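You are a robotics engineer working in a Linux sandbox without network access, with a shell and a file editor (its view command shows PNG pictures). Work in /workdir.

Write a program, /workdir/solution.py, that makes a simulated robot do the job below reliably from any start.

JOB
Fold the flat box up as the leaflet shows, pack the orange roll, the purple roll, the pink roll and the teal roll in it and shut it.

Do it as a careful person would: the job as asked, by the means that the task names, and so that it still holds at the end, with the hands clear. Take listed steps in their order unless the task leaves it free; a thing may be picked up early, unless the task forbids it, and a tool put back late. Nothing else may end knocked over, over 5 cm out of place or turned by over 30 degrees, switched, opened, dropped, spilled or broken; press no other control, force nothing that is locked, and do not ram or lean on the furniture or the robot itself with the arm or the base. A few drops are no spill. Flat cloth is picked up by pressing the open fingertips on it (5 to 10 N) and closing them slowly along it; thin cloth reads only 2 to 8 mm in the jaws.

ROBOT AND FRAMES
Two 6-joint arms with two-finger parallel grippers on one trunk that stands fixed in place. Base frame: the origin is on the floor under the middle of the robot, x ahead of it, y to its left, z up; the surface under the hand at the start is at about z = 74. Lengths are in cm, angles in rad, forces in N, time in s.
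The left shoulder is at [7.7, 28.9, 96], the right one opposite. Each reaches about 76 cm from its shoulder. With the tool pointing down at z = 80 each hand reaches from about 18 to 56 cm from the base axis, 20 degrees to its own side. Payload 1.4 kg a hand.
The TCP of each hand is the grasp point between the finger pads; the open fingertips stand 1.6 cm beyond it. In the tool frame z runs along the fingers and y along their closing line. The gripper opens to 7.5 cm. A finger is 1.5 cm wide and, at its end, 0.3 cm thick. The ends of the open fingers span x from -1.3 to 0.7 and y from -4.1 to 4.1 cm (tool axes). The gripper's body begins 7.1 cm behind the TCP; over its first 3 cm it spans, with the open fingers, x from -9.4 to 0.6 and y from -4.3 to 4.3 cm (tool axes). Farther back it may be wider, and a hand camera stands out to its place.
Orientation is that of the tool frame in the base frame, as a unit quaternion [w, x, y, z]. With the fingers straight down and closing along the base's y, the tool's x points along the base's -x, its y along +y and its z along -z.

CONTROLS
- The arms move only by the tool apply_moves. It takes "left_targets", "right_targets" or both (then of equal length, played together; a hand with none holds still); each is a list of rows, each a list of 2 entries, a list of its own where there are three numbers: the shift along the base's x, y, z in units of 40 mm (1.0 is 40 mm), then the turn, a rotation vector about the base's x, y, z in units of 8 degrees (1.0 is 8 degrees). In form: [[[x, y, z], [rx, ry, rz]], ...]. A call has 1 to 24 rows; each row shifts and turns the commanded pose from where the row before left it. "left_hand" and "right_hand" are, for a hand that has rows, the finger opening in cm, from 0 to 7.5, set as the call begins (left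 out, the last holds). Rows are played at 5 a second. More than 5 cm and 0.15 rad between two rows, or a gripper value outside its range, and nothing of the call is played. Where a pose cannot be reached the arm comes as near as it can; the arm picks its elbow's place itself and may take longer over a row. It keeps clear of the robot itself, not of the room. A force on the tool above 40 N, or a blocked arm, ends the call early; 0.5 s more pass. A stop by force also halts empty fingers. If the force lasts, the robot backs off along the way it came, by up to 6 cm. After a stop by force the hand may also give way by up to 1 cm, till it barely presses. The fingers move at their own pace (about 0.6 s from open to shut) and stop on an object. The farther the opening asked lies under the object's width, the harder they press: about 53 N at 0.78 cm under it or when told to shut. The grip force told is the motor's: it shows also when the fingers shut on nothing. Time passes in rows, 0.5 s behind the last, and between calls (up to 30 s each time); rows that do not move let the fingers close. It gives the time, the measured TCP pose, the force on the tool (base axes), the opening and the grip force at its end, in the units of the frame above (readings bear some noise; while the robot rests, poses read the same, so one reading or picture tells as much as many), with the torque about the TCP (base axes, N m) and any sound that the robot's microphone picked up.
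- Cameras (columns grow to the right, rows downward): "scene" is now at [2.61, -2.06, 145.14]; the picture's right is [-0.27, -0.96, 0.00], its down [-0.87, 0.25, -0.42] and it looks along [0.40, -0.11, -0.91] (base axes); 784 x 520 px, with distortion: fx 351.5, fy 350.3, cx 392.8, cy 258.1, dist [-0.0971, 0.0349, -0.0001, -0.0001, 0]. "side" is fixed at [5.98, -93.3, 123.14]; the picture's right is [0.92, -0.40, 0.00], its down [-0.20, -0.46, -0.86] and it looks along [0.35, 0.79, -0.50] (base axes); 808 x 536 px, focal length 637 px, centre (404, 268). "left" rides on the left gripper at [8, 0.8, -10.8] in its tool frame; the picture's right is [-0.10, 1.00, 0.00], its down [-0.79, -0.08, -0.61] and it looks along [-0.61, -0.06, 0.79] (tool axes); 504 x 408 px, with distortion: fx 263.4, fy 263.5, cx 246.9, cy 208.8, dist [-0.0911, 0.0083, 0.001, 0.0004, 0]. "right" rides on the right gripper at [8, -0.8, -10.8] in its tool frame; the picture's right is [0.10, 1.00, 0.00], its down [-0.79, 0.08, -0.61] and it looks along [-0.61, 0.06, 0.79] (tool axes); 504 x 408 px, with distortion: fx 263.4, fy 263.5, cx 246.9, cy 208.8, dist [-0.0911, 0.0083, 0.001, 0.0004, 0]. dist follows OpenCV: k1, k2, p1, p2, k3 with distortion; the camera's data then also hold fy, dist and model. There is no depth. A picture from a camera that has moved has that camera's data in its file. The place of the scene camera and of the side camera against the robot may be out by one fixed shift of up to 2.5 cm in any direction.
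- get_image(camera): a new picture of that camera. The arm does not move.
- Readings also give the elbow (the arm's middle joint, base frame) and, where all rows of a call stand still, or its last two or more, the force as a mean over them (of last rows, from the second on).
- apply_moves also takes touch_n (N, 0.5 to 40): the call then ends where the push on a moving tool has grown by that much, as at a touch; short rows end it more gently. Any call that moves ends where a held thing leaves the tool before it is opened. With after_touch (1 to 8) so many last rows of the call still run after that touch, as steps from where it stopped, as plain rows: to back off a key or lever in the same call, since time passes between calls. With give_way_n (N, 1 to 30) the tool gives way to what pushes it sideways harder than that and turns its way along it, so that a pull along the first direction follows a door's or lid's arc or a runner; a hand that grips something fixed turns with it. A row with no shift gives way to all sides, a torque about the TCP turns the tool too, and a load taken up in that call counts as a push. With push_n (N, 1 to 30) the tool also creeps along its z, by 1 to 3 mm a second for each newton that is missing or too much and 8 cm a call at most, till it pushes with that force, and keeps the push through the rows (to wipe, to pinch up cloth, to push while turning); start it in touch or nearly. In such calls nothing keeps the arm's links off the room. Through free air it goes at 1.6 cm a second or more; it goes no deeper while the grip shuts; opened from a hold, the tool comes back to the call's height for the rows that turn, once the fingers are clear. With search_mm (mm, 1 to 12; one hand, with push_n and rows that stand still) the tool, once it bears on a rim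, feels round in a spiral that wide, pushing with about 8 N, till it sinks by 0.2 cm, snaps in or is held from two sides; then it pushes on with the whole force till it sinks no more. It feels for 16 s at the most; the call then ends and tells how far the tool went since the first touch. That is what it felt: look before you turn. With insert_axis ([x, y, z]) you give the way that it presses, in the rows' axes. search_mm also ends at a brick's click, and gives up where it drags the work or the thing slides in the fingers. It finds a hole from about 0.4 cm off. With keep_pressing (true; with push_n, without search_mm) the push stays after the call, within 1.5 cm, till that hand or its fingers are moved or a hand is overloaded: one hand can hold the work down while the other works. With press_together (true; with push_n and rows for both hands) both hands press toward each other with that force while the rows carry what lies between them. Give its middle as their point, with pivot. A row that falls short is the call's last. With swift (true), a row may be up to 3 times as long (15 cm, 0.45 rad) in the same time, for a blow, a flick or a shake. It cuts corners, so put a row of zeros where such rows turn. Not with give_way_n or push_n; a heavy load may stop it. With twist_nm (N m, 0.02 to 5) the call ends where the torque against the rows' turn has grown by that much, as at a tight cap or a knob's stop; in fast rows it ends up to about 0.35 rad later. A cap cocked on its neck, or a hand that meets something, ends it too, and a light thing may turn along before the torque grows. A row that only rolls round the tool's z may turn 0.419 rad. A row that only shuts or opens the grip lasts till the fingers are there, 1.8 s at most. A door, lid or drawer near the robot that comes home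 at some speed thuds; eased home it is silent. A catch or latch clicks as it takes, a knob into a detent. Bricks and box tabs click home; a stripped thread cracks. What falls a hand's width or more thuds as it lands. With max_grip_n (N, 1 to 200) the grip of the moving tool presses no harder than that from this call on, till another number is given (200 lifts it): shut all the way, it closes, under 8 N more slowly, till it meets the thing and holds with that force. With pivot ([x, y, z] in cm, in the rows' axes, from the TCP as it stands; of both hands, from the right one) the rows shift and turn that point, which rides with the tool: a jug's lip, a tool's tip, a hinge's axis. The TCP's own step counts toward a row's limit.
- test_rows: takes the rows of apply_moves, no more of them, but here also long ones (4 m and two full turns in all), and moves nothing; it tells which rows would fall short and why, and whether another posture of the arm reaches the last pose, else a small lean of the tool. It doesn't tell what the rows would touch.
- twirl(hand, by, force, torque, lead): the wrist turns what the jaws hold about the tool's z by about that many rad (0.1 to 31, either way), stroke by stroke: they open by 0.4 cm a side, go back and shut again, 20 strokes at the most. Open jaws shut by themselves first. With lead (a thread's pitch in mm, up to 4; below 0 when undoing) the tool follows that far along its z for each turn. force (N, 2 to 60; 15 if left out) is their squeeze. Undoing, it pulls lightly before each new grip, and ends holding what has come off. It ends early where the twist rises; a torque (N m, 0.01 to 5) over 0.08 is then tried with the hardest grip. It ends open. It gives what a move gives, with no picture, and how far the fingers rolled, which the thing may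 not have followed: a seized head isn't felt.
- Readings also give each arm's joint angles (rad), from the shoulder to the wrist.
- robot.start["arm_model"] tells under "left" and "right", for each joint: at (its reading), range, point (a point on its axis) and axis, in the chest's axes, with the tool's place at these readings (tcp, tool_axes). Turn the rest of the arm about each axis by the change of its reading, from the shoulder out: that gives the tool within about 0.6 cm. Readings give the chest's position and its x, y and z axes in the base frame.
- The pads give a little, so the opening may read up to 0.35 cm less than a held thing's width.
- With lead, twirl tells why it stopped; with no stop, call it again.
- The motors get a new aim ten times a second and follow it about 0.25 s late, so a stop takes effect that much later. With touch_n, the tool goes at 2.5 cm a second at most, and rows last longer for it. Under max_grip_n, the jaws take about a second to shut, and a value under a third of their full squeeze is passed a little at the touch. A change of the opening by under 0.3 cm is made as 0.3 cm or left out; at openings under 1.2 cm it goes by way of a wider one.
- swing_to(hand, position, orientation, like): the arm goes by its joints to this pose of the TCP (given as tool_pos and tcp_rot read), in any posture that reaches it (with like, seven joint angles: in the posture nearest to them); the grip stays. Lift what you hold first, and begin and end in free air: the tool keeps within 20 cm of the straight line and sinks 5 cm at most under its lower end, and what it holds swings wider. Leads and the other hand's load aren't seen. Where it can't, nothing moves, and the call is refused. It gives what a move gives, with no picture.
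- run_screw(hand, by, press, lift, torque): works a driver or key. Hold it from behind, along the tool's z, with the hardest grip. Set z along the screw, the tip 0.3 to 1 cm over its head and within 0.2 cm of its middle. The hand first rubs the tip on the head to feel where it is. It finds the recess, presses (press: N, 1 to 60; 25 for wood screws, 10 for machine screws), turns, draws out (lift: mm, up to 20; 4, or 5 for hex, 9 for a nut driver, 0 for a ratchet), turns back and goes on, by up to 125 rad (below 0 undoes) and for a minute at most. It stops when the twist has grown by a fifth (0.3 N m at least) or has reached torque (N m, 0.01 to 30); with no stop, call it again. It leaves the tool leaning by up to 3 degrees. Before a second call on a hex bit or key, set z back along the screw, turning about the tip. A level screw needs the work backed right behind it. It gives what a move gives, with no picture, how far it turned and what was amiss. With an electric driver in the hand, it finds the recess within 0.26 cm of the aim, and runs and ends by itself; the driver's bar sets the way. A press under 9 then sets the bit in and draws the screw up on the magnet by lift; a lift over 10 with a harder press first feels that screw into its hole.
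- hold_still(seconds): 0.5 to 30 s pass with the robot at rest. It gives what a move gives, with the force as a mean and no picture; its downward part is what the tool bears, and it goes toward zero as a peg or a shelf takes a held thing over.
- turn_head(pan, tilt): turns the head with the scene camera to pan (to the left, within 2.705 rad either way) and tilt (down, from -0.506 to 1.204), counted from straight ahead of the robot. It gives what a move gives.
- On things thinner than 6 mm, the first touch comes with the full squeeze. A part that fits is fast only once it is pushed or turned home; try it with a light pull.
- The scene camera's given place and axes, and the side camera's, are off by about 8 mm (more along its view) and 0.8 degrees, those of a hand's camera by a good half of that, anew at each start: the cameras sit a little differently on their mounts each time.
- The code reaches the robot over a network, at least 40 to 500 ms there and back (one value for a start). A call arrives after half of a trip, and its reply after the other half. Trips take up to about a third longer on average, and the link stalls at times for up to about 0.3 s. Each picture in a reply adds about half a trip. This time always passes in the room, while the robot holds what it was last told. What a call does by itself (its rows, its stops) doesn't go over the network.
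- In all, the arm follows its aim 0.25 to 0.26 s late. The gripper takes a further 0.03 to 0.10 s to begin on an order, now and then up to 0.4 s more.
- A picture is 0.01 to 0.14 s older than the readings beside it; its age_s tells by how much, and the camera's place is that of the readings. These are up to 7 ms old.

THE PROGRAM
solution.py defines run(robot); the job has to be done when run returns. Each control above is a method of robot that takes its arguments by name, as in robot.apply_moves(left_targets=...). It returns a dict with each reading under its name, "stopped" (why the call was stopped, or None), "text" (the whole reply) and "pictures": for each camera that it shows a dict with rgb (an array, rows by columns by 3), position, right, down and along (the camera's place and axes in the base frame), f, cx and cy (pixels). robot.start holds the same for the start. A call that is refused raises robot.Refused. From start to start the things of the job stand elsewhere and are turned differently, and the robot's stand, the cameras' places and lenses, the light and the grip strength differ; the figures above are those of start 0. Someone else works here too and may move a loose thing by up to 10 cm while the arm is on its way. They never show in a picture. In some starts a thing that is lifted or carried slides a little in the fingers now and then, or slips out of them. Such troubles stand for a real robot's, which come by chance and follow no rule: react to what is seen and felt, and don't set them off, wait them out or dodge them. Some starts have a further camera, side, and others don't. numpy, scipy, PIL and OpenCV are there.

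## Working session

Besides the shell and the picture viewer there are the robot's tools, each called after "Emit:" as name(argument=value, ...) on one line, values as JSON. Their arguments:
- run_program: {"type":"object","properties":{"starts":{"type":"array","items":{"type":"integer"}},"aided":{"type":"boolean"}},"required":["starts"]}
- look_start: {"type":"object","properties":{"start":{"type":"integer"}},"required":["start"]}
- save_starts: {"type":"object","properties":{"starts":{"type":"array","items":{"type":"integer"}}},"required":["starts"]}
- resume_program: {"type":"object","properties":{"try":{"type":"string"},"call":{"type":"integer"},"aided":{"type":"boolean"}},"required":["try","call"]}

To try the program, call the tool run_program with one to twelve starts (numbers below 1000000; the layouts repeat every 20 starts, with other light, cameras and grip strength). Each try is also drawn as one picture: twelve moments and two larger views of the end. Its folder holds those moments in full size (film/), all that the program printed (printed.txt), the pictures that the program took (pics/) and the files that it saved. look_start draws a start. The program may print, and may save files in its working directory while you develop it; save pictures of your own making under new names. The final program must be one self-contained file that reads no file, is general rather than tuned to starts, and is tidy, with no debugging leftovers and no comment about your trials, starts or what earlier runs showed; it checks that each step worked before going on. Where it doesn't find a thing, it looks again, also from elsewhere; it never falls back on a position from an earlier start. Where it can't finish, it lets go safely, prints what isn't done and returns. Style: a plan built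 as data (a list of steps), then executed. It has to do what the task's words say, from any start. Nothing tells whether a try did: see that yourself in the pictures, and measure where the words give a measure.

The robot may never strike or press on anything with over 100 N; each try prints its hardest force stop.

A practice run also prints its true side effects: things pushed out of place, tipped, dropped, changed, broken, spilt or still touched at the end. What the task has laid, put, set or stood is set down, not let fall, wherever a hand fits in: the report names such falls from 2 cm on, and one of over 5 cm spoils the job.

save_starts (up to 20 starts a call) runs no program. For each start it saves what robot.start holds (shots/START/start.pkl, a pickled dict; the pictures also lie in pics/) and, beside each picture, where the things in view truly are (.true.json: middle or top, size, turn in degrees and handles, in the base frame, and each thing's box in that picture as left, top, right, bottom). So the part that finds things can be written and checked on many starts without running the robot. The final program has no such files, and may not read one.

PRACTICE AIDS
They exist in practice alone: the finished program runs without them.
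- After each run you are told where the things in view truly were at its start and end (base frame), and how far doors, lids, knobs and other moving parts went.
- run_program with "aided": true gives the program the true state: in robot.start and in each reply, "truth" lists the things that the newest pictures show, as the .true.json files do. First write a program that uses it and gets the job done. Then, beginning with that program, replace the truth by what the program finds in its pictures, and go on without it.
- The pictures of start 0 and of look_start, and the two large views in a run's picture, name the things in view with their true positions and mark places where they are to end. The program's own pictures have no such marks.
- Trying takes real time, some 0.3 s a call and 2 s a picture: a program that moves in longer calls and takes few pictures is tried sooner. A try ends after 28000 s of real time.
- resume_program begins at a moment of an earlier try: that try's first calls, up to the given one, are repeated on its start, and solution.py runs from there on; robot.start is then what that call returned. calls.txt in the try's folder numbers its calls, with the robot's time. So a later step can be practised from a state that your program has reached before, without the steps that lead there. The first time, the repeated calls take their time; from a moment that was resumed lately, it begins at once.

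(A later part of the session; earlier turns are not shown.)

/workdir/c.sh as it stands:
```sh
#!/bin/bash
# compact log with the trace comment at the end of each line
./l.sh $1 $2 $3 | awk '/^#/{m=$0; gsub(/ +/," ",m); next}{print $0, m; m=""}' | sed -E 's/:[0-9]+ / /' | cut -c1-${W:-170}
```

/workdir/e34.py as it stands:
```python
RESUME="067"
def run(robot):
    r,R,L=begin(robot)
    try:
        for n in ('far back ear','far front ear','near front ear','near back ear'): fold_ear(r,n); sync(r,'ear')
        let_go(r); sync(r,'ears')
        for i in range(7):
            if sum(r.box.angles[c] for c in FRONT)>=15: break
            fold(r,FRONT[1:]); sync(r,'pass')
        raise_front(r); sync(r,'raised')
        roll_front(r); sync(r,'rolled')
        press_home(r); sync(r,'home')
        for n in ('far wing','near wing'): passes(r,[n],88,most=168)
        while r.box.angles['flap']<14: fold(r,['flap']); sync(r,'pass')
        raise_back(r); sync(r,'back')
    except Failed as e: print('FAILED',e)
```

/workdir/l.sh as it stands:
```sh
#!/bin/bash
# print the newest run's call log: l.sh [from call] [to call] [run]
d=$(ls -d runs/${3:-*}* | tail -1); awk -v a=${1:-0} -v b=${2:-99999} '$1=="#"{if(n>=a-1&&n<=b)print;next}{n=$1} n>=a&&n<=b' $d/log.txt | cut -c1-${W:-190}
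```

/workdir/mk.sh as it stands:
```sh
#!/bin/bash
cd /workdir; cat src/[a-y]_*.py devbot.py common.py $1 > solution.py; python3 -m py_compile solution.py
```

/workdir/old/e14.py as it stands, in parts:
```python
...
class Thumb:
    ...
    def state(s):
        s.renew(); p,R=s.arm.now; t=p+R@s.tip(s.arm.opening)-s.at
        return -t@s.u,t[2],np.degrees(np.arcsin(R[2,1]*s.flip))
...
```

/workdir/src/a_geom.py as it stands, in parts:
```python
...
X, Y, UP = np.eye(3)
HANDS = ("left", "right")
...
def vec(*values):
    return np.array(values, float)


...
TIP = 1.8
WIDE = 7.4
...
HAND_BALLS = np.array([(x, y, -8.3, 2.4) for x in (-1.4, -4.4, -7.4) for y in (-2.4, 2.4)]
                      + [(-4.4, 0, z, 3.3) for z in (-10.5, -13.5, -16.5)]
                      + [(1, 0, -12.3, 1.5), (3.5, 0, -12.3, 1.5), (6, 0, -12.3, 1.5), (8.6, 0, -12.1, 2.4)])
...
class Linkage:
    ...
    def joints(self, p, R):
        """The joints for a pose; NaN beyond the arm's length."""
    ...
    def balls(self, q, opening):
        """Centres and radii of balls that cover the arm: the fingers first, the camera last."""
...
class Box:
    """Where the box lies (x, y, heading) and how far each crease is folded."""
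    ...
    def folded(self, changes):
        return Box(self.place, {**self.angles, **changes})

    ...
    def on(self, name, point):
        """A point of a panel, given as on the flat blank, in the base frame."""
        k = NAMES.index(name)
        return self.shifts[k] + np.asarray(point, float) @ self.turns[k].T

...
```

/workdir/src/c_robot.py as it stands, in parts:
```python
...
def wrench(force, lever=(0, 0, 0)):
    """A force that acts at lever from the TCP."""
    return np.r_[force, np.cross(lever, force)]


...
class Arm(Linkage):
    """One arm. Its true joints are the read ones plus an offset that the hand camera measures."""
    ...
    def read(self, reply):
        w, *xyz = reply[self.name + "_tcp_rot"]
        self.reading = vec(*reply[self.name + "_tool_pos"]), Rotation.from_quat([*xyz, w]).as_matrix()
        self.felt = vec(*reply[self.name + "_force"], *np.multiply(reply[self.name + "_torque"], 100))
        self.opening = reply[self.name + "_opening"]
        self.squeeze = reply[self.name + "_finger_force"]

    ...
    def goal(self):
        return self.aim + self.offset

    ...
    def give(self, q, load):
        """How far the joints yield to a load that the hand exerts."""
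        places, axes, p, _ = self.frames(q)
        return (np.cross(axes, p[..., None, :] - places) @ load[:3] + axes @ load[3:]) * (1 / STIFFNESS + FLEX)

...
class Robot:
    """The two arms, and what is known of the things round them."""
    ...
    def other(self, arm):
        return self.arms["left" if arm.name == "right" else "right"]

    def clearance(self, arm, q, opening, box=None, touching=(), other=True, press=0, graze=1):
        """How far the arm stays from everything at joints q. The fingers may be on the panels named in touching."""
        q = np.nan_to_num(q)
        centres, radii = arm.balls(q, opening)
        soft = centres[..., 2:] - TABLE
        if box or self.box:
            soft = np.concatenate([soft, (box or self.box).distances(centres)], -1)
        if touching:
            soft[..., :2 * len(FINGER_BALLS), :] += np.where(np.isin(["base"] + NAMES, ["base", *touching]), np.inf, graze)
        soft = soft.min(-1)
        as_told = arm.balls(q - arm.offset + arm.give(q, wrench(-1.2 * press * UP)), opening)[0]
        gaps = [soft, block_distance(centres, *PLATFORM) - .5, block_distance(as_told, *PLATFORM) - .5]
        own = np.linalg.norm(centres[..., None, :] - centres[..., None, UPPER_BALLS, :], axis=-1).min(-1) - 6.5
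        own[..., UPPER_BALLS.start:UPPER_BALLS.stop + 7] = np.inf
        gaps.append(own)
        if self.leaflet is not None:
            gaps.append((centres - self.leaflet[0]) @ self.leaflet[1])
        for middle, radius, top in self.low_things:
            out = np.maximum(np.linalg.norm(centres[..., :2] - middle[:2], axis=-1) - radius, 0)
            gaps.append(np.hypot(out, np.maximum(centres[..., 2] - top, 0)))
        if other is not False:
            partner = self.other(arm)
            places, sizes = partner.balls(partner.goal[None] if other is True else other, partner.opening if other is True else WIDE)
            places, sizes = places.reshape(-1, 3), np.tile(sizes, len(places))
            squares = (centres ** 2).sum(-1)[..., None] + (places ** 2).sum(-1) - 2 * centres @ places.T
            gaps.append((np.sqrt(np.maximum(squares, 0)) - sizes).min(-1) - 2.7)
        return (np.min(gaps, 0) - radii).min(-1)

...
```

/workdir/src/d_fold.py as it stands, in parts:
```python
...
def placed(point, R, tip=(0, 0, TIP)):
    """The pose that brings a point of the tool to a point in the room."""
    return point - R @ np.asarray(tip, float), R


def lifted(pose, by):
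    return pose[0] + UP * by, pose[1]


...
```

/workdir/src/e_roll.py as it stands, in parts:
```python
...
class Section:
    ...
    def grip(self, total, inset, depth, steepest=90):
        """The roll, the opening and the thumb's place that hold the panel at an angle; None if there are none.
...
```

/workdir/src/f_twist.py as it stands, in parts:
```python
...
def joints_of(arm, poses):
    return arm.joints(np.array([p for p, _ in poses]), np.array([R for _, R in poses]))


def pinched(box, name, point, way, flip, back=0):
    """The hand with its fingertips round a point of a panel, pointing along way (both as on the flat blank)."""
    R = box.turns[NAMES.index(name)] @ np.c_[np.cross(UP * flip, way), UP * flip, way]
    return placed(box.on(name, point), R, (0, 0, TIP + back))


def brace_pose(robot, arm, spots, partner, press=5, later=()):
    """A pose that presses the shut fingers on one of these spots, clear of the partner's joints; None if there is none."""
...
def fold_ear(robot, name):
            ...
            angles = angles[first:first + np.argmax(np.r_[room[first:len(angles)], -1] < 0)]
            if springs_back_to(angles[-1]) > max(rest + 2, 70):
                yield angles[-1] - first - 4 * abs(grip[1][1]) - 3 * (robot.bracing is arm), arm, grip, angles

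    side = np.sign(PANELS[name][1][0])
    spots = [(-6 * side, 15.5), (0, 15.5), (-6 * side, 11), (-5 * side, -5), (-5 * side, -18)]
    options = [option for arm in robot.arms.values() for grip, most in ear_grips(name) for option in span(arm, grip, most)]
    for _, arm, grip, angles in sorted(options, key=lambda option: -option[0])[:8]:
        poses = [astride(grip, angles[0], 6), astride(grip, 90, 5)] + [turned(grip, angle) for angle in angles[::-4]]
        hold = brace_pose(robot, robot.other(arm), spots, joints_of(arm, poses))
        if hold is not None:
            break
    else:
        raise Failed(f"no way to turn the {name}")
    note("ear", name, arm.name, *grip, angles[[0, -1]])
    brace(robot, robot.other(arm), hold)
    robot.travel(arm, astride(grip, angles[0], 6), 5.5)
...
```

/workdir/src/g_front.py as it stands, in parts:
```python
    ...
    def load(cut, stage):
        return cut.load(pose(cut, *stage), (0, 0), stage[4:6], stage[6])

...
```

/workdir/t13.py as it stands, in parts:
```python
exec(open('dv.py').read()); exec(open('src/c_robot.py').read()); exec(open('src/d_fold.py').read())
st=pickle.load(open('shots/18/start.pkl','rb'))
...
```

```bash
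cd /workdir; cat dv.py | head -30; cat > t17.py <<'EOF'
from dv import *
H=pickle.load(open('runs/082_start18/state.pkl','rb')); st=pickle.loads(H[max(H)])
r=Robot.__new__(Robot); r.arms={h:Arm.__new__(Arm) for h in HANDS}
for h,a in st['arms'].items(): r.arms[h].__dict__.update({'unsure':False,**a})
r.box=Box(*st['box']); r.__dict__.update(st['rest']); r.bracing=None
L,R=r.arms['left'],r.arms['right']
print(np.degrees(L.offset),np.degrees(R.offset))
d,place,angles,*_=pickle.load(open('runs/082_start18/look_304.pkl','rb'))
name='far front ear'; grip=(vec(10.32,12.35,0),vec(-1,0,0),-1)
def turned(a): return pinched(r.box.folded({'far side':90,name:a}),name,*grip)
angles=np.arange(152.78,12,-7)[::-1]
def astride(angle, back): return placed(r.box.on(name, grip[0]), turned(angle)[1], (0, 0, TIP + back))
poses=[astride(angles[0],6),astride(90,5)]+[turned(a) for a in angles[::-4]]
spots=[(-6, 15.5), (0, 15.5), (-6, 11), (-5, -5), (-5, -18)]
hold=brace_pose(r,L,spots,joints_of(R,poses)); print(hold[1]@np.eye(3))
ql=L.joints(*hold); qt=ql-L.offset+L.give(ql,wrench(-8*UP))
for a in angles[3:14]:
    q=R.joints(*turned(a))
    out=[]
    for qa,qb in ((q,ql),(q-R.offset,qt)):
        c,ra=R.balls(qa,.2); e,rb=L.balls(qb,0)
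        D=np.linalg.norm(c[:,None]-e,axis=-1)-ra[:,None]-rb; i,j=np.unravel_index(D.argmin(),D.shape)
        out.append((round(D.min(),1),int(i)-len(c),int(j)-len(e)))
    print(round(a),out)
print(len(c),len(HAND_BALLS))
EOF
python3 t17.py
```

```text
import pickle,glob,json,sys,time
for f in sorted(glob.glob('/workdir/src/[ab]_*.py')): exec(open(f).read())
np.set_printoptions(precision=2,suppress=True,linewidth=190)
def q2R(q): return Rotation.from_quat([q[1],q[2],q[3],q[0]]).as_matrix()
def draw(view,box,s=1.4):
    im=cv2.resize(view.rgb[:,:,::-1],None,fx=s,fy=s)
    P,N,O=card_edges(view,box)
    if len(P):
        off,ok=edge_offsets(view,P,N,3)
        for u,o,k in zip(view.project(P),off,ok): cv2.circle(im,tuple(int(v) for v in (u+.5)*s),1,(0,255,0) if k and abs(o)<1.5 else (0,0,255),-1)
    return im
def sheet(ims,cols=3,f='v/m.png'):
    H=max(i.shape[0] for i in ims);W=max(i.shape[1] for i in ims)
    ims=[cv2.copyMakeBorder(i,0,H-i.shape[0],0,W-i.shape[1],0) for i in ims]; ims+=[ims[0]*0]*(-len(ims)%cols)
    cv2.imwrite(f,np.vstack([np.hstack(ims[k:k+cols]) for k in range(0,len(ims),cols)]))Traceback (most recent call last):
  File "/workdir/t17.py", line 3, in <module>
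    r=Robot.__new__(Robot); r.arms={h:Arm.__new__(Arm) for h in HANDS}
      ^^^^^
NameError: name 'Robot' is not defined
```

```bash
cd /workdir; cat > dw.py <<'EOF'
"all of src with a saved state: r=state('082',call)"
import pickle,glob,json,sys,time
for f in sorted(glob.glob('/workdir/src/[a-y]_*.py')): exec(open(f).read())
np.set_printoptions(precision=2,suppress=True,linewidth=190)
def note(*a): print(*a)
def trace(*a): pass
def state(run,call=None):
    H=pickle.load(open(glob.glob(f'/workdir/runs/{run}*/state.pkl')[0],'rb')); S=[pickle.loads(H[t]) for t in sorted(H)]
    st=[s for s in S if call is None or s['n']<=call][-1]
    r=Robot.__new__(Robot); r.arms={h:Arm.__new__(Arm) for h in HANDS}
    for h,a in st['arms'].items(): r.arms[h].__dict__.update({'unsure':False,**a})
    r.box=Box(*st['box']); r.__dict__.update(st['rest']); r.bracing=None
    return r,r.arms['right'],r.arms['left']
EOF
sed -i '1,6d' t17.py; sed -i '1i from dw import *\nr,R,L=state("082")' t17.py; python3 t17.py
```

```text
[ 0.62  0.77 -0.32  2.47  3.74 -2.88] [ 1.85 -1.4   2.05 -4.67 -0.68 -0.43]
[[ 0.  1.  0.]
 [ 1.  0.  0.]
 [ 0.  0. -1.]]
34 [(np.float64(1.4), -6, -14), (np.float64(0.8), -13, -14)]
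41 [(np.float64(1.4), -6, -14), (np.float64(0.7), -13, -14)]
48 [(np.float64(1.3), -1, -4), (np.float64(0.6), -13, -14)]
55 [(np.float64(-0.1), -1, -6), (np.float64(0.2), -1, -5)]
62 [(np.float64(-1.6), -1, -6), (np.float64(-1.3), -1, -5)]
69 [(np.float64(-3.1), -1, -6), (np.float64(-2.5), -1, -5)]
76 [(np.float64(-4.1), -1, -6), (np.float64(-3.1), -1, -5)]
83 [(np.float64(-3.9), -1, -6), (np.float64(-3.6), -2, -14)]
90 [(np.float64(-2.7), -3, -14), (np.float64(-4.8), -2, -14)]
97 [(np.float64(-3.2), -2, -14), (np.float64(-5.6), -2, -14)]
104 [(np.float64(-3.3), -2, -14), (np.float64(-4.5), -2, -14)]
50 13
```

```bash
cd /workdir; python3 - <<'EOF'
import re
p='src/c_robot.py'; s=open(p).read()
s=s.replace("""            places, sizes = partner.balls(partner.goal[None] if other is True else other, partner.opening if other is True else WIDE)
""","""            joints, width = (partner.goal[None], partner.opening) if other is True else (other[~np.isnan(other).any(1)], WIDE)
            places, sizes = partner.balls(joints, width)
""")
open(p,'w').write(s)
p='src/f_twist.py'; s=open(p).read()
s=s.replace("poses = [astride(grip, angles[0], 6), astride(grip, 90, 5)] + [turned(grip, angle) for angle in angles[::-4]]",
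"poses = [astride(grip, angles[0], 6), lifted(turned(grip, 90), 4)] + [turned(grip, angle) for angle in angles[::-3]]")
open(p,'w').write(s)
EOF
sed -i 's/RESUME="067"/RESUME="082"/; s/for n in (.far back ear.,/for n in (/' e34.py; ./mk.sh e34.py; time python3 mock.py 18 285
```

```text
ear far front ear right [10.32 12.35  0.  ] [-1.  0.  0.] -1 [ 12.78 152.78]
brace left [-6.  15.5  0.3] [ 0.4 -0.6 -0.7]
== ear: call 316
ear near front ear left [-10.32  12.35   0.  ] [1. 0. 0.] -1 [ 18. 165.]
brace right [  5.  -18.    0.3] [ 0.  0. -1.]
== ear: call 342
ear near back ear right [-10.32 -11.95   0.  ] [0.98 0.21 0.  ] 1 [ -3. 165.]
brace left [ 6.  15.5  0.3] [ 0.  -0.3 -1. ]
== ear: call 368
== ears: call 370
thumb ['wall top', 'inner wall'] right -1.5 0 1 38.0 rest -0 inset 2.2 depth 0.0
== pass: call 393
raise left -1.5 -20 1 30 1.9
brace right [ 0.  -6.   0.3] [ 0.3  0.7 -0.7]
== raised: call 430
roll left -1.5 0 1
== caged: call 449
== rolled: call 454
== home: call 474
thumb ['far wing'] right 0 0 1 38.0 rest 0 inset 3.5 depth 0.0
== pass: call 496
curl ['far wing'] right 0 -10 -1 (np.float64(-5.0), np.float64(60.0)) 1.5
== pass: call 517
thumb ['far wing'] right 0 0 1 38.0 rest 82 inset 4.6 depth 1.9
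== pass: call 540
thumb ['near wing'] right 3 0 1 38.0 rest 0 inset 3.5 depth 0.0
== pass: call 562
curl ['near wing'] right 0 0 1 (np.float64(-5.0), np.float64(45.0)) 1.5
== pass: call 580
thumb ['near wing'] right 0 0 1 38.0 rest 73 inset 4.6 depth 1.9
== pass: call 600
thumb ['flap'] right 0 0 -1 38.0 rest 0 inset 3.5 depth 0.0
== pass: call 621
back right 0 20 -1 63 1.6
brace left [3.  1.  0.3] [ 0.4 -0.4 -0.8]
== back: call 656
real	0m36.873s
user	0m48.631s
sys	0m2.345s
```

Emit:
resume_program(try="082_start18", call=285, aided=true)

```text
start 18: the program ran to its end; ended at 1136 s after 430 calls; force stops 0; side effects: none; picture: runs/083_start18/film.png
truly, at the start (base frame, cm): flat box middle [39.5, -10.4, 74.1], turned 173.0 degrees; orange roll middle [35.6, 22.7, 75.5], turned -141.0 degrees; flat box inside top [39.4, -10.5, 74.3], turned 173.0 degrees; purple roll middle [35.4, 14.1, 75.5], turned -106.0 degrees; pink roll middle [44.2, 22.6, 75.5], turned -71.0 degrees; teal roll middle [44.0, 14.0, 75.5], turned -36.0 degrees; flat box right side middle [29.4, -9.2, 74.1], turned to 0.0 degrees (shut 90.0, open 0.0); flat box right front ear middle [30.7, 1.5, 74.1], turned to 0.0 degrees (shut 90.0, open 0.0); label roll tray middle [39.8, 18.4, 74.6], turned -91.0 degrees; flat box right back ear middle [28.2, -19.7, 74.1], turned to 0.0 degrees (shut 90.0, open 0.0); flat box front wall middle [40.7, 0.2, 74.1], turned to -0.0 degrees (shut 90.0, open 0.0); flat box wall top middle [40.9, 2.5, 74.1], turned to 0.0 degrees (shut 90.0, open 0.0); flat box back wall middle [38.2, -20.9, 74.1], turned to -0.0 degrees (shut 90.0, open 0.0); flat box inner wall middle [41.2, 4.7, 74.1], turned to 0.0 degrees (shut 90.0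, open 0.0); flat box right lid wing middle [27.9, -30.2, 74.1], turned to 0.0 degrees (shut 90.0, open 0.0); flat box left side middle [49.5, -11.5, 74.1], turned to 0.0 degrees (shut 90.0, open 0.0)
truly, at the end (base frame, cm): flat box middle [37.4, -18.9, 74.2], turned 169.0 degrees; orange roll middle [35.6, 22.7, 75.5], turned -141.0 degrees; flat box inside top [37.4, -19.0, 74.3], turned 169.0 degrees; purple roll middle [35.4, 14.1, 75.5], turned -106.0 degrees; pink roll middle [44.2, 22.6, 75.5], turned -71.0 degrees; teal roll middle [44.0, 14.0, 75.5], turned -36.0 degrees; flat box left lid wing middle [42.4, -41.1, 75.0], turned to 33.3 degrees (shut 90.0, open 0.0); flat box lid middle [33.6, -39.2, 74.1], turned to 0.0 degrees (shut 90.0, open 0.0); flat box lid flap middle [31.9, -48.7, 74.2], turned to 0.1 degrees (shut 90.0, open 0.0); flat box left back ear middle [41.9, -28.3, 76.3], turned to 86.5 degrees (shut 90.0, open 0.0); flat box back wall middle [35.5, -29.3, 74.2], turned to -0.0 degrees (shut 90.0, open 0.0); flat box right lid wing middle [24.6, -37.8, 74.2], turned to 0.1 degrees (shut 90.0, open 0.0); flat box right back ear middle [29.9, -25.9, 76.3], turned to 89.1 degrees (shut 90.0, open 0.0); flat box left side middle [45.6, -20.4, 76.1], turned to 84.7 degrees (shut 90.0, open 0.0); flat box right side middle [29.2, -17.3, 76.1], turned to 83.4 degrees (shut 90.0, open 0.0); flat box left front ear middle [44.9, -11.5, 76.3], turned to 82.6 degrees (shut 90.0, open 0.0)
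truly, parts that move: flat box right side turns from 90 (shut) to 0 (open) degrees: 0 at the start, 0 to 90.9 on the way, 83.4 at the end; flat box right front ear turns from 90 (shut) to 0 (open) degrees: 0 at the start, -3.7 to 164.4 on the way, 88.9 at the end; flat box right back ear turns from 90 (shut) to 0 (open) degrees: 0 at the start, -3.7 to 164.1 on the way, 89.1 at the end; flat box front wall turns from 90 (shut) to 0 (open) degrees: -0 at the start, -2 to 91.4 on the way, 51.7 at the end; flat box wall top turns from 90 (shut) to 0 (open) degrees: 0 at the start, -0.1 to 97.4 on the way, 53.4 at the end; flat box back wall turns from 90 (shut) to 0 (open) degrees: -0 at the start, -4.2 to 0.5 on the way, -0 at the end; flat box inner wall turns from 90 (shut) to 0 (open) degrees: 0 at the start, -1 to 110.2 on the way, 64.5 at the end; flat box right lid wing turns from 90 (shut) to 0 (open) degrees: 0 at the start, 0 to 0.2 on the way, 0.1 at the end
/81 ffe67/66 nfe89/88 fbe87/88 nbe89/89 wt1/1 slid [-0.7 -1.3 -2.4]
== pass: call 428
thumb ['wall top', 'inner wall'] right -1.5 0 1 38.0 rest 0 inset 2.2 depth 0.0
pass fs85/83 ns83/82 ffe66/66 nfe89/88 fbe87/87 nbe88/89 wt9/8 iw2/7 slid [-0.6 -2.3 -1.6]
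== pass: call 451
thumb ['wall top', 'inner wall'] right -1.5 0 1 38.0 rest 11 inset 2.2 depth 0.6
pass fs85/83 ns83/82 ffe66/66 nfe88/89 fbe86/87 nbe88/88 wt14/13 iw3/8 slid [-0.5 -2.3 -2. ]
== pass: call 474
raise left 0 -30 1 30 1.4
brace right [ 0.  -6.   0.3] [ 0.3  0.7 -0.7]
STOP 494 stopped in row 5 (left hand): the held thing left the tool; the commanded pose is now the measured one
raised fs76/86 ns83/83 ffe67/67 nfe88/89 fbe86/87 nbe88/88 fw29/23 wt39/53 iw9/2 slid [-0.7 -0.9 -2.5]
== raised: call 512
roll left 0 -10 1
STOP 540 stopped in row 2 (left hand): the held thing left the tool; the commanded pose is now the measured one
== caged: call 546
rolled fs85/90 ns84/90 ffe83/90 nfe86/90 fbe86/86 nbe89/88 fw52/90 wt54/90 iw63/90 fwg1/2 slid [-0.8 -1.  -2.5]
== rolled: call 551
home fs85/83 ns84/82 ffe83/83 nfe89/86 fbe86/86 nbe89/89 fw52/53 wt53/55 iw64/63 slid [-1.  -1.  -2.3]
== home: call 575
thumb ['far wing'] right 0 0 1 38.0 rest 1 inset 3.5 depth 0.0
pass fs85/85 ns84/84 ffe83/83 nfe89/89 fbe86/86 nbe89/89 fw52/52 wt53/53 iw64/64 slid [-0.5 -0.8 -1.6]
== pass: call 595
thumb ['far wing'] right 0 0 1 38.0 rest 0 inset 3.5 depth 0.0
pass fs85/85 ns84/84 ffe83/83 nfe89/89 fbe86/86 nbe89/89 fw52/52 wt53/53 iw64/64 slid [-0.3 -0.8 -2.2]
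== pass: call 613
thumb ['far wing'] right 0 0 1 38.0 rest 0 inset 3.5 depth 0.0
pass fs85/85 ns84/84 ffe83/83 nfe89/89 fbe86/86 nbe89/89 fw52/52 wt53/53 iw64/64 slid [-0.3 -0.9 -2.2]
== pass: call 631
thumb ['far wing'] right 0 0 1 38.0 rest 0 inset 3.5 depth 0.0
pass fs85/85 ns84/84 ffe83/83 nfe89/89 fbe86/86 nbe89/89 fw52/52 wt53/53 iw64/64 slid [-0.2 -0.9 -2.8]
== pass: call 653
thumb ['far wing'] right 0 0 1 38.0 rest 0 inset 3.5 depth 0.0
pass fs85/85 ns84/84 ffe83/83 nfe89/89 fbe86/86 nbe89/89 fw52/52 wt53/53 iw64/64 slid [-0.4 -0.8 -2.3]
== pass: call 671
thumb ['far wing'] right 0 0 1 38.0 rest 0 inset 3.5 depth 0.0
pass fs85/85 ns83/84 ffe83/83 nfe89/89 fbe86/86 nbe89/89 fw52/52 wt53/53 iw64/64 fwg4/4 slid [-0.2 -1.  -2. ]
== pass: call 691
thumb ['far wing'] right 0 0 1 38.0 rest 4 inset 3.5 depth 0.0
pass fs85/85 ns83/83 ffe83/83 nfe89/89 fbe86/86 nbe89/89 fw52/52 wt53/53 iw64/64 fwg33/34 slid [-0.3 -1.  -3. ]
== pass: call 715
FAILED ['far wing']
```

```bash
cd /workdir; head -30 runs/083_start18/printed.txt | cut -c1-200; W=150 ./c.sh 305 325; W=150 ./c.sh 488 552
```

```text
ear far front ear right [10.32 12.35  0.  ] [-1.  0.  0.] -1 [ 12.78 152.78]
brace left [-6.  15.5  0.3] [ 0.4 -0.6 -0.7]
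ear fs85/82 ns83/81 ffe67/71 fbe87/87 slid [-1.  -0.9 -1.9]
== ear: call 313
ear near front ear left [-10.32  12.35   0.  ] [1. 0. 0.] -1 [ 11. 165.]
brace right [  5.  -18.    0.3] [ 0.  0. -1.]
ear fs85/85 ns83/80 ffe67/66 nfe89/91 fbe87/87 iw1/1 slid [-0.7 -0.9 -2.8]
== ear: call 340
ear near back ear right [-10.32 -11.95   0.  ] [0.98 0.21 0.  ] 1 [ -3. 165.]
brace left [ 6.  15.5  0.3] [ 0.1 -0.5 -0.9]
ear fs85/85 ns84/81 ffe67/67 nfe89/89 fbe87/87 nbe89/91 lid0/2 fwg1/1 slid [-0.6 -0.7 -2.1]
== ear: call 367
ears fs85/85 ns84/84 ffe67/67 nfe89/89 fbe87/87 nbe89/89 slid [-0.6 -0.7 -2.1]
== ears: call 369
thumb ['wall top', 'inner wall'] right -1.5 0 1 38.0 rest 1 inset 2.2 depth 0.0
pass fs85/83 ns84/82 ffe67/66 nfe89/88 fbe87/87 nbe89/89 slid [-0.3 -1.3 -2.3]
== pass: call 389
thumb ['wall top', 'inner wall'] right -1.5 0 1 38.0 rest 0 inset 2.2 depth 0.0
pass fs85/83 ns84/82 ffe67/66 nfe89/88 fbe87/88 nbe89/89 slid [-0.4 -1.  -2.4]
== pass: call 409
thumb ['wall top', 'inner wall'] right -1.5 0 1 38.0 rest 0 inset 2.2 depth 0.0
pass fs85/83 ns83/81 ffe67/66 nfe89/88 fbe87/88 nbe89/89 wt1/1 slid [-0.7 -1.3 -2.4]
== pass: call 428
thumb ['wall top', 'inner wall'] right -1.5 0 1 38.0 rest 0 inset 2.2 depth 0.0
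pass fs85/83 ns83/82 ffe66/66 nfe89/88 fbe87/87 nbe88/89 wt9/8 iw2/7 slid [-0.6 -2.3 -1.6]
== pass: call 451
thumb ['wall top', 'inner wall'] right -1.5 0 1 38.0 rest 11 inset 2.2 depth 0.6
pass fs85/83 ns83/82 ffe66/66 nfe88/89 fbe86/87 nbe88/88 wt14/13 iw3/8 slid [-0.5 -2.3 -2. ]
== pass: call 474
raise left 0 -30 1 30 1.4
305 settle R2 e-0.1,0.1,0.0 r0,0,0 F1,0,2 T-3,2,2 o5.4g0 |  
306 fold_ear R6 e-0.1,0.0,-0.1 r0,0,0 F0,0,2 T-1,3,3 o5.4g0 |  
307 fold_ear R8 e0.6,0.0,-0.6 r0,-1,0 F6,3,-2 T9,3,6 o0.2g59 | fs89 ffe12 fw-1 
308 fold_ear R9 e0.2,-0.3,-0.3 r-1,0,0 F-4,-2,-1 T3,0,-1 o0.2g59 | fs88 ffe61 iw1 
309 fold_ear R8 e0.0,-0.1,-0.3 r-1,0,0 F-5,-2,0 T6,-2,-4 o0.2g58 | ffe111 bw-1 B38.3,-16.2,-10.0 
310 fold_ear R4 e0.2,0.5,-0.3 r0,-1,-3 F-1,0,-1 T-2,5,-42 o0.2g59 | ffe129 fw-2 B38.6,-16.1,-9.0 
311 fold_ear R13 e-0.1,-0.5,-0.8 r-1,0,1 F-4,-2,-1 T7,3,4 o0.2g60 | ffe73 
312 fold_ear R4 e-0.3,-0.6,-0.6 r-1,1,1 F-3,-3,0 T2,-2,3 o3.0g0 | fs85 ffe67 bw0 
313 fold_ear R3 e0.4,-0.2,-0.1 r-1,-1,1 F0,0,-2 T6,-1,6 o3.0g0 |  
314 let_go L5 e0.0,-0.1,0.1 r1,0,-2 F0,1,-1 T-1,3,-6 o0.0g42 |  # ear near front ear left [-10.32 12.35 0. ] [1. 0. 0.] -1 [ 11. 165.]
315 rise L5 e0.5,-0.4,0.3 r0,-1,-2 F1,1,-2 T1,-7,-2 o0.0g42 |  
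316 travel R19 e-0.2,-0.5,0.0 r-2,1,0 F0,0,1 T0,-1,-4 o0.0g45 |  # brace right [ 5. -18. 0.3] [ 0. 0. -1.]
317 land R10 e0.1,-0.5,0.2 r-1,0,0 F1,0,1 T-2,5,-4 o0.0g45 |  
318 land R2 e0.1,-0.5,0.2 r-1,0,0 F0,0,2 T-2,5,-1 o0.0g45 |  
319 land R2 e0.1,-0.5,0.3 r-1,0,0 F-1,0,2 T-2,7,-1 o0.0g45 |  
320 land R2 e0.1,-0.5,0.2 r-1,0,0 F0,0,1 T-1,4,-2 o0.0g44 |  
321 land R2 e0.1,-0.5,0.3 r-1,0,0 F1,0,2 T1,2,-2 o0.0g45 |  
322 land R2 e0.2,-0.5,0.6 r-1,0,0 F1,0,6 T1,-1,-6 o0.0g45 |  
323 brace R3 e0.3,-0.5,0.0 r-1,0,0 F3,-1,0 T-2,-1,-3 o0.0g45 |  
324 brace R3 e0.3,-0.6,0.0 r-1,0,0 F3,0,4 T-8,1,-5 o0.0g44 | fw-1 
325 travel L24 e-1.9,2.2,-0.7 r-1,-24,-98 F-3,2,-1 T-6,-5,-4 o5.5g0 |  
489 take_edge L6 e0.2,-0.1,-0.2 r0,0,0 F-2,2,2 T4,4,-7 o3.3g0 |  
490 settle L2 e0.2,-0.1,-0.1 r0,0,0 F1,0,-1 T1,0,-3 o3.3g0 |  
491 settle L2 e0.1,0.0,-0.1 r0,0,0 F2,-1,-2 T-6,-5,0 o3.3g0 |  
492 land L5 e-0.1,0.3,0.0 r0,0,0 F-4,4,4 T9,-1,0 o3.3g0 |  
493 land L2 e0.0,0.2,0.3 r0,0,0 F-4,4,6 T10,4,-1 o3.3g1 |  
494 take_edge L5 e0.2,0.4,-0.6 r1,0,0 F0,0,0 T-4,1,0 o1.2g1 | fw2 wt18 iw7 
495 recover R3 e-0.4,0.2,0.0 r0,1,0 F-3,-1,15 T-4,-16,-3 o0.0g9 |  
496 recover R2 e-0.3,0.2,0.2 r1,1,0 F-1,-3,23 T4,-15,-5 o0.0g9 d8/0.33/0.30 |  
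497 recover R1 e-0.3,0.3,0.3 r1,1,0 F-2,-3,28 T-1,-13,-4 o0.0g9 d8/0.32/0.30 |  
498 take_edge L4 e0.2,0.3,-0.3 r1,0,0 F3,0,-3 T0,-6,0 o1.2g1 | fw3 
499 take_edge L5 e0.3,-0.4,0.6 r-1,0,0 F0,0,-2 T-24,-6,-5 o0.2g59 | fw7 wt34 iw22 
500 take_edge L4 e0.2,0.2,-0.1 r0,0,0 F0,1,-3 T-13,-20,-10 o0.2g59 | fw9 
501 bend L3 e0.2,0.2,-0.1 r1,0,0 F0,6,0 T6,-8,-7 o0.2g58 |  
502 bend L5 e0.0,0.3,-0.1 r0,0,0 F-3,8,2 T0,-8,14 o0.2g59 | fw14 wt41 
503 bend L5 e-0.2,0.2,-0.1 r0,0,0 F-4,7,1 T1,-15,15 o0.2g59 | wt52 
504 bend L5 e-0.2,0.3,-0.1 r1,0,0 F-5,9,2 T5,-37,-3 o0.2g59 | wt64 
505 bend L5 e-0.1,0.2,0.0 r1,0,-1 F-3,10,1 T7,-16,1 o0.2g59 | fw12 wt76 iw21 
506 bend L9 e0.5,0.1,0.1 r0,-1,0 F6,-3,-3 T8,22,-2 o0.2g59 | fw14 wt51 iw11 
507 bend L5 e-0.2,0.0,0.3 r0,0,0 F-4,6,-5 T5,11,12 o0.2g58 | fs77 ffe72 fw41 wt35 iw6 
508 bend L5 e-0.2,-0.5,0.4 r-1,0,0 F-4,7,-4 T3,-7,3 o0.2g59 | fs76 ffe78 fw57 wt29 iw4 
509 bend L5 e-0.2,-0.6,0.3 r-1,0,0 F-5,9,-4 T6,-17,-5 o0.2g59 | ffe84 fw71 wt25 iw2 
510 bend L9 e0.5,-0.1,0.3 r0,-1,0 F3,-3,0 T9,16,-1 o0.2g59 | ffe67 fw29 wt41 iw9 
511 raise_front L4 e0.3,0.0,0.2 r0,0,0 F2,-2,-2 T5,5,4 o4.0g0 | wt39 
512 raise_front L5 e0.2,-0.4,0.1 r-1,0,0 F-1,0,-2 T1,-6,6 o4.0g0 |  
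513 travel L11 e0.1,-0.1,0.1 r0,0,0 F0,-1,3 T8,7,7 o7.4g0 |  # roll left 0 -10 1
515 roll_front L7 e-0.2,-0.1,0.2 r0,0,0 F-4,2,1 T-3,3,-5 o7.4g0 |  
516 settle L2 e0.4,0.0,0.1 r0,-1,0 F0,-1,2 T4,4,-4 o7.4g0 |  
517 settle L2 e0.0,-0.1,-0.1 r0,0,0 F0,0,2 T-2,-2,-3 o7.4g0 |  
518 go L5 e0.3,-0.8,0.2 r-1,-2,0 F4,0,-4 T13,-5,4 o7.4g1 | fs73 ffe76 fw55 # [ 47.53 3.03 -49.33 7.4 -4.06 1.86 20. ] [0. 0.]
519 go L3 e0.2,-0.6,-0.1 r0,-2,0 F1,3,-1 T25,-2,5 o7.4g2 | ffe82 fw69 # [ 66.27 2.97 -53.67 7.4 -5.03 1.11 20. ] [0. 0.]
520 go L3 e0.2,-0.4,-0.1 r0,-2,0 F1,3,1 T27,-4,9 o7.4g2 | ffe89 fw85 # [ 85. 2.9 -58. 7.4 -5.48 0.24 20. ] [0. 0.]
521 go L2 e0.1,-0.5,-0.1 r0,-1,0 F0,3,1 T21,-1,2 o7.4g2 | ffe90 fw86 # [ 85. 2.9 -58. 7.4 -5.48 0.24 20. ] [0.66 0. ]
522 go L2 e0.0,-0.5,-0.1 r0,-1,0 F-1,2,0 T21,-4,6 o7.4g1 |  # [ 85. 2.9 -58. 7.4 -5.48 0.24 20. ] [1.38 0. ]
523 go L3 e0.0,0.1,-0.6 r1,0,1 F0,1,1 T18,-5,6 o6.6g1 | ffe84 fw75 wt37 # [ 88. 2.7 -66. 6.6 -4. 0. 14. ] [2.07 0. ]
524 go L2 e0.0,0.1,-0.3 r0,0,0 F0,2,2 T16,1,6 o5.8g0 | ffe86 fw80 # [ 89. 2.7 -66. 5.8 -4. 0. 14. ] [2.07 0. ]
525 go L2 e0.1,0.0,-0.1 r0,-1,0 F1,2,2 T16,1,2 o5.0g0 | ffe87 fw83 # [ 90. 2.7 -66. 5. -4. 0. 14. ] [2.07 0. ]
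526 go L2 e0.2,0.0,0.0 r-1,-1,0 F-1,3,-2 T2,-5,-5 o4.2g1 |  # [ 90. 2.7 -64. 4.3 -4. 0. 14. ] [2.07 0. ]
527 go L4 e0.3,-0.2,0.1 r-1,-1,0 F-1,2,-1 T-9,-1,-3 o3.7g0 | ffe97 nfe92 fw90 wt40 iw11 # [ 90. 2.7 -52. 3.7 -3. -1. 12. ] [2.07 0. ]
528 go L5 e0.1,-0.2,0.3 r-2,0,0 F-3,3,6 T-17,4,-4 o3.4g1 | fs75 ffe100 nfe100 fw91 wt42 iw17 # [ 88. 2.7 -38. 3.4 -2. -3. 12. ] [2.07 0. ]
529 go L4 e0.0,-0.1,-0.1 r-1,1,-1 F-3,2,8 T-17,11,-2 o3.4g2 | fs82 nfe96 fw88 wt65 iw21 # [ 86. 2.7 -26. 3.3 -1. -6. 12. ] [2.07 0. ]
530 go L4 e0.0,-0.4,0.1 r-2,1,-1 F-3,3,11 T-24,9,-4 o3.1g2 d7/0.20/0.10 | fs86 ns85 ffe106 nfe101 fw91 wt71 iw23 # [ 85. 2.7 -16. 3.1 -1. -8. 12. ] [2
531 go L2 e0.1,-0.4,0.2 r-2,1,-1 F-2,0,10 T-20,11,-1 o3.1g2 d7/0.21/0.10 |  # [ 85. 2.7 -16. 3.1 -1. -8. 12. ] [2.66 0. ]
532 go L2 e0.1,-0.2,0.0 r-1,1,0 F-3,1,10 T-19,7,-1 o3.1g2 d8/0.22/0.11 | wt73 # [ 85. 2.7 -16. 3.1 -1. -8. 12. ] [3.34 0. ]
533 go L4 e0.1,-0.3,1.1 r-2,1,0 F-3,2,11 T-23,13,-7 o2.8g1 d7/0.18/0.09 | fs89 ns87 wt76 iw27 # [86. 2. -6. 2.9 -1. -6. 10. ] [3.34 0. ]
534 go L2 e0.4,-0.1,0.1 r-1,0,0 F2,0,11 T-17,7,0 o2.8g1 d7/0.19/0.09 | fs90 ns90 ffe90 nfe93 nbe90 wt96 iw38 # [86. 2. -6. 2.9 -1. -9. 10. ] [3.34 0. 
535 go L2 e0.0,0.0,-2.0 r0,1,0 F0,-2,10 T-34,-2,-2 o2.9g2 d7/0.21/0.08 | nfe91 fw89 wt97 iw58 # [ 86. 2. -6. 2.9 -1. -12. 10. ] [3.34 0. ]
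536 go L4 e-0.4,0.5,-1.2 r1,2,0 F-5,2,4 T-17,5,-6 o2.9g2 | nfe89 fw88 # [89. 1. 0. 2.9 0. -3. 8. ] [3.34 0. ]
537 go L2 e0.1,0.1,-1.0 r0,1,0 F2,-3,5 T-9,8,-1 o2.8g1 |  # [89. 1. 0. 2.9 0. -3. 8. ] [2.58 0. ]
538 go L2 e0.3,-0.6,-0.9 r-1,0,0 F4,-7,1 T-34,1,4 o2.4g11 | iw60 # [89. 1. 0. 2.3 0. -3. 8. ] [2.58 0. ]
539 go L2 e0.1,-0.3,-1.0 r-1,0,0 F2,-6,0 T-27,0,6 o2.4g10 |  # [89. 1. 0. 2.3 0. -3. 8. ] [3.41 0. ]
540 go L2 e-0.1,0.7,-0.9 r1,1,0 F-1,0,1 T-1,-5,3 o1.8g0 | fs88 ns88 nbe89 fw90 wt70 iw109 # [89. 1. 0. 1.8 0. -3. 8. ] [3.41 0. ]
541 recover R3 e-0.3,0.2,-0.1 r0,0,0 F2,-1,9 T17,-3,-3 o0.0g9 |  
542 recover R2 e-0.4,0.3,0.1 r0,0,0 F2,-2,17 T25,-4,0 o0.0g8 d8/0.35/0.32 |  
543 recover R1 e-0.4,0.4,0.2 r0,0,0 F2,-3,22 T29,-14,0 o0.0g10 d8/0.35/0.32 |  
544 go L2 e-0.2,0.7,-0.5 r1,1,0 F0,-1,-2 T-8,-4,-6 o1.8g1 | iw106 
545 go L2 e0.1,0.4,-0.3 r1,0,1 F4,-4,-1 T-2,3,-3 o1.8g1 |  # [89. 1. 0. 1.8 0. -3. 8. ] [2.4 0. ]
546 go L2 e0.2,-0.3,-0.5 r-1,0,0 F5,-7,1 T-2,0,4 o1.3g2 |  # [89. 1. 0. 1.3 0. -3. 8. ] [1.78 0. ]
547 go L6 e0.2,-0.5,-0.5 r-1,0,0 F5,-8,4 T20,14,-3 o0.8g35 | iw110 # [90. 1. 0. 0.9 0. -6. 8. ] [1.78 0. ]
548 go L6 e-0.3,-0.1,-0.7 r0,1,0 F0,-5,1 T9,-8,0 o0.8g35 |  # [90. 1. 0. 0.9 0. -6. 8. ] [2.47 0. ]
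549 roll_front L4 e-0.2,0.0,-0.5 r0,0,0 F-2,0,-5 T3,-12,3 o0.8g35 |  
550 roll_front L4 e0.0,-0.4,-0.4 r-1,0,0 F3,-4,-1 T1,1,3 o3.0g0 | fw88 iw90 
551 rise L6 e0.4,-0.5,0.9 r-2,-1,0 F-1,1,1 T-4,-3,0 o3.0g0 | fs85 ns84 ffe83 nfe86 fw52 wt54 iw63 
552 let_go R5 e-0.4,0.1,-0.2 r0,0,0 F1,-1,-1 T9,4,-1 o0.0g9 |  # rolled fs85/90 ns84/90 ffe83/90 nfe86/90 fbe86/86 nbe89/88 fw52/90 wt54/90 iw63/90 fw
```

```bash
cd /workdir; W=175 ./c.sh 580 595; echo; W=175 ./c.sh 678 691; echo; W=175 ./c.sh 697 715
```

```text
580 settle R2 e0.1,-0.2,-0.1 r0,0,0 F2,0,-1 T-3,5,0 o7.4g0 |  
581 land R3 e-0.1,-0.1,-0.2 r0,0,0 F1,0,1 T-3,2,0 o7.4g0 |  
582 land R2 e0.0,-0.2,-0.2 r0,0,0 F2,0,1 T-2,3,-5 o7.4g0 |  
583 land R2 e0.0,-0.2,-0.1 r0,0,0 F1,0,4 T-4,-7,0 o7.4g0 |  
584 land R2 e0.0,-0.2,0.2 r0,0,0 F-1,0,3 T-9,-7,-4 o7.4g0 |  
585 land R2 e-0.1,-0.1,0.5 r0,0,0 F-2,1,5 T-8,-9,-2 o7.4g0 |  
586 land R2 e0.0,-0.2,0.8 r0,0,0 F-2,-1,6 T-11,-11,-4 o7.4g0 |  
587 plant_thumb R4 e0.3,-0.2,0.0 r0,-1,0 F3,0,0 T-2,-3,-3 o6.5g0 |  
588 plant_thumb R4 e0.7,-0.3,0.1 r0,-2,0 F1,-1,11 T-11,-39,-5 o6.5g0 |  
589 plant_thumb R4 e0.9,-0.4,0.4 r0,-2,0 F0,-1,22 T-19,-26,-4 o6.4g0 |  
590 fold R4 e0.7,-0.4,0.3 r0,-2,0 F3,-1,22 T-11,16,2 o6.3g8 |  
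591 fold R2 e0.7,-0.3,0.3 r-1,-1,0 F5,-1,22 T-5,95,-6 o6.2g6 | fwg11 # total 0 roll -3 opening 6.56 wider 0.01 inset 3.45
592 fold R2 e0.2,-0.3,0.1 r0,-1,0 F2,0,22 T-5,49,-6 o5.1g0 | fwg0 # total 10 roll 2 opening 6.55 wider -0.06 inset 3.46
593 lift_thumb R3 e0.8,-0.3,0.0 r-1,-2,0 F2,1,12 T-4,41,0 o7.4g0 |  # total 20 roll 7 opening 6.41 wider -1.04 inset 3.41
594 lift_thumb R4 e0.6,-0.2,-0.2 r0,-2,0 F2,-1,-1 T-4,-2,-4 o7.4g0 |  
595 rise R5 e0.3,0.0,0.0 r0,0,0 F0,1,-2 T-1,-1,-3 o7.4g0 |  

678 land R2 e0.1,-0.1,0.1 r0,0,0 F0,-1,2 T0,6,6 o7.4g0 |  
679 land R2 e0.1,-0.1,0.1 r0,0,0 F0,0,2 T-2,5,2 o7.4g0 |  
680 land R2 e0.1,-0.1,0.2 r0,0,0 F0,0,4 T-7,-6,2 o7.4g0 |  
681 land R2 e0.1,-0.1,0.5 r0,0,0 F-1,-1,6 T-8,-17,-3 o7.4g0 |  
682 plant_thumb R4 e0.5,-0.1,0.0 r0,-1,0 F3,-1,0 T-2,-3,1 o6.5g0 |  
683 plant_thumb R4 e0.7,-0.3,0.1 r0,-2,0 F1,-1,10 T-13,-40,0 o6.5g0 |  
684 plant_thumb R4 e0.8,-0.3,0.4 r0,-2,0 F-3,-1,22 T-18,-75,-3 o6.5g0 |  
685 fold R4 e0.8,-0.3,0.4 r0,-2,0 F-1,0,22 T-12,-19,-8 o6.3g6 |  
686 fold R2 e0.7,-0.4,0.2 r-1,-2,-1 F4,0,21 T-1,86,-9 o6.2g12 | fwg11 # total -0 roll -3 opening 6.56 wider -0.03 inset 3.45
687 fold R2 e0.9,-0.4,0.3 r-1,-2,-1 F5,-1,22 T-1,88,-7 o6.2g8 | fwg19 # total 10 roll 2 opening 6.51 wider -0.02 inset 3.42
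688 fold R2 e-0.9,-0.3,-0.3 r0,1,1 F1,-1,21 T-3,9,-2 o1.4g0 | fwg4 # total 20 roll 6 opening 6.42 wider -0.01 inset 3.40
689 lift_thumb R3 e0.7,-0.2,-0.2 r0,-2,1 F-1,1,5 T3,6,6 o7.4g0 |  # total 30 roll 11 opening 6.28 wider -4.67 inset 3.40
690 lift_thumb R4 e0.2,-0.1,-0.2 r0,-1,1 F-1,1,-2 T-4,-3,-2 o7.4g0 |  
691 rise R5 e0.5,-0.1,0.2 r0,-1,0 F0,0,-2 T-4,-3,3 o7.4g0 |  

697 land R3 e0.0,0.0,-0.1 r0,0,0 F0,1,1 T-3,5,-1 o7.4g0 |  
698 land R2 e0.1,0.0,0.0 r0,0,0 F0,0,2 T-6,4,-1 o7.4g0 |  
699 land R2 e0.0,0.0,-0.1 r0,0,0 F0,1,2 T2,1,1 o7.4g0 |  
700 land R2 e0.0,0.0,0.0 r0,0,0 F-1,-2,4 T-3,-12,-4 o7.4g0 |  
701 land R2 e0.0,-0.1,0.3 r0,0,0 F-1,-1,6 T-7,-19,-6 o7.4g0 |  
702 plant_thumb R4 e0.4,-0.1,0.0 r0,-1,0 F3,-1,0 T-4,4,3 o6.5g0 |  
703 plant_thumb R4 e0.7,-0.2,0.2 r0,-1,0 F4,-1,10 T-1,38,6 o6.4g0 |  
704 plant_thumb R4 e0.8,-0.3,0.5 r0,-2,0 F3,-2,22 T0,71,5 o6.4g0 |  
705 fold R4 e0.5,-0.2,0.4 r0,-1,0 F3,0,22 T-2,66,-3 o6.4g12 | fwg4 
706 fold R2 e0.6,-0.3,0.3 r-1,-1,-1 F4,0,23 T-7,87,-6 o6.4g10 | fwg14 # total 3 roll -2 opening 6.56 wider 0.09 inset 3.45
707 fold R1 e0.7,-0.3,0.4 r-1,-2,-1 F4,1,23 T-10,83,-8 o6.3g11 d6/0.16/0.08 | fwg24 # total 13 roll 3 opening 6.61 wider -0.00 inset 3.54
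708 fold R1 e0.7,-0.3,0.4 r-1,-1,-1 F3,1,22 T-4,69,-11 o6.2g11 d7/0.20/0.08 | fwg33 # total 23 roll 7 opening 6.52 wider 0.01 inset 3.54
709 fold R1 e0.7,-0.2,0.4 r0,-2,-1 F3,1,23 T-7,65,-14 o6.0g7 d8/0.25/0.08 | fwg44 # total 33 roll 12 opening 6.37 wider 0.04 inset 3.54
710 fold R1 e0.8,-0.2,0.5 r0,-2,0 F4,1,21 T-20,40,-16 o5.7g9 d10/0.30/0.13 | fwg53 # total 43 roll 16 opening 6.18 wider 0.03 inset 3.54
711 fold R1 e0.9,-0.2,0.6 r0,-2,-1 F5,1,21 T-5,22,-17 o5.4g8 d11/0.35/0.17 | fwg63 # total 53 roll 21 opening 5.93 wider 0.04 inset 3.54
712 fold R1 e0.8,-0.1,0.5 r0,-3,0 F5,2,16 T-3,-6,-10 o5.2g7 d11/0.38/0.21 | fwg70 # total 63 roll 25 opening 5.63 wider 0.06 inset 3.54
713 lift_thumb R3 e0.8,0.0,0.2 r1,-2,0 F0,1,12 T1,18,6 o7.3g0 | fwg33 # total 70 roll 28 opening 5.40 wider 0.01 inset 3.54
714 lift_thumb R4 e0.7,-0.1,-0.1 r1,-1,0 F0,0,2 T-1,2,1 o7.4g0 |  
715 rise R5 e0.5,-0.3,0.2 r-1,-1,0 F0,-1,-2 T1,-4,1 o7.4g0 |  B37.4,-18.9,-11.0 
```

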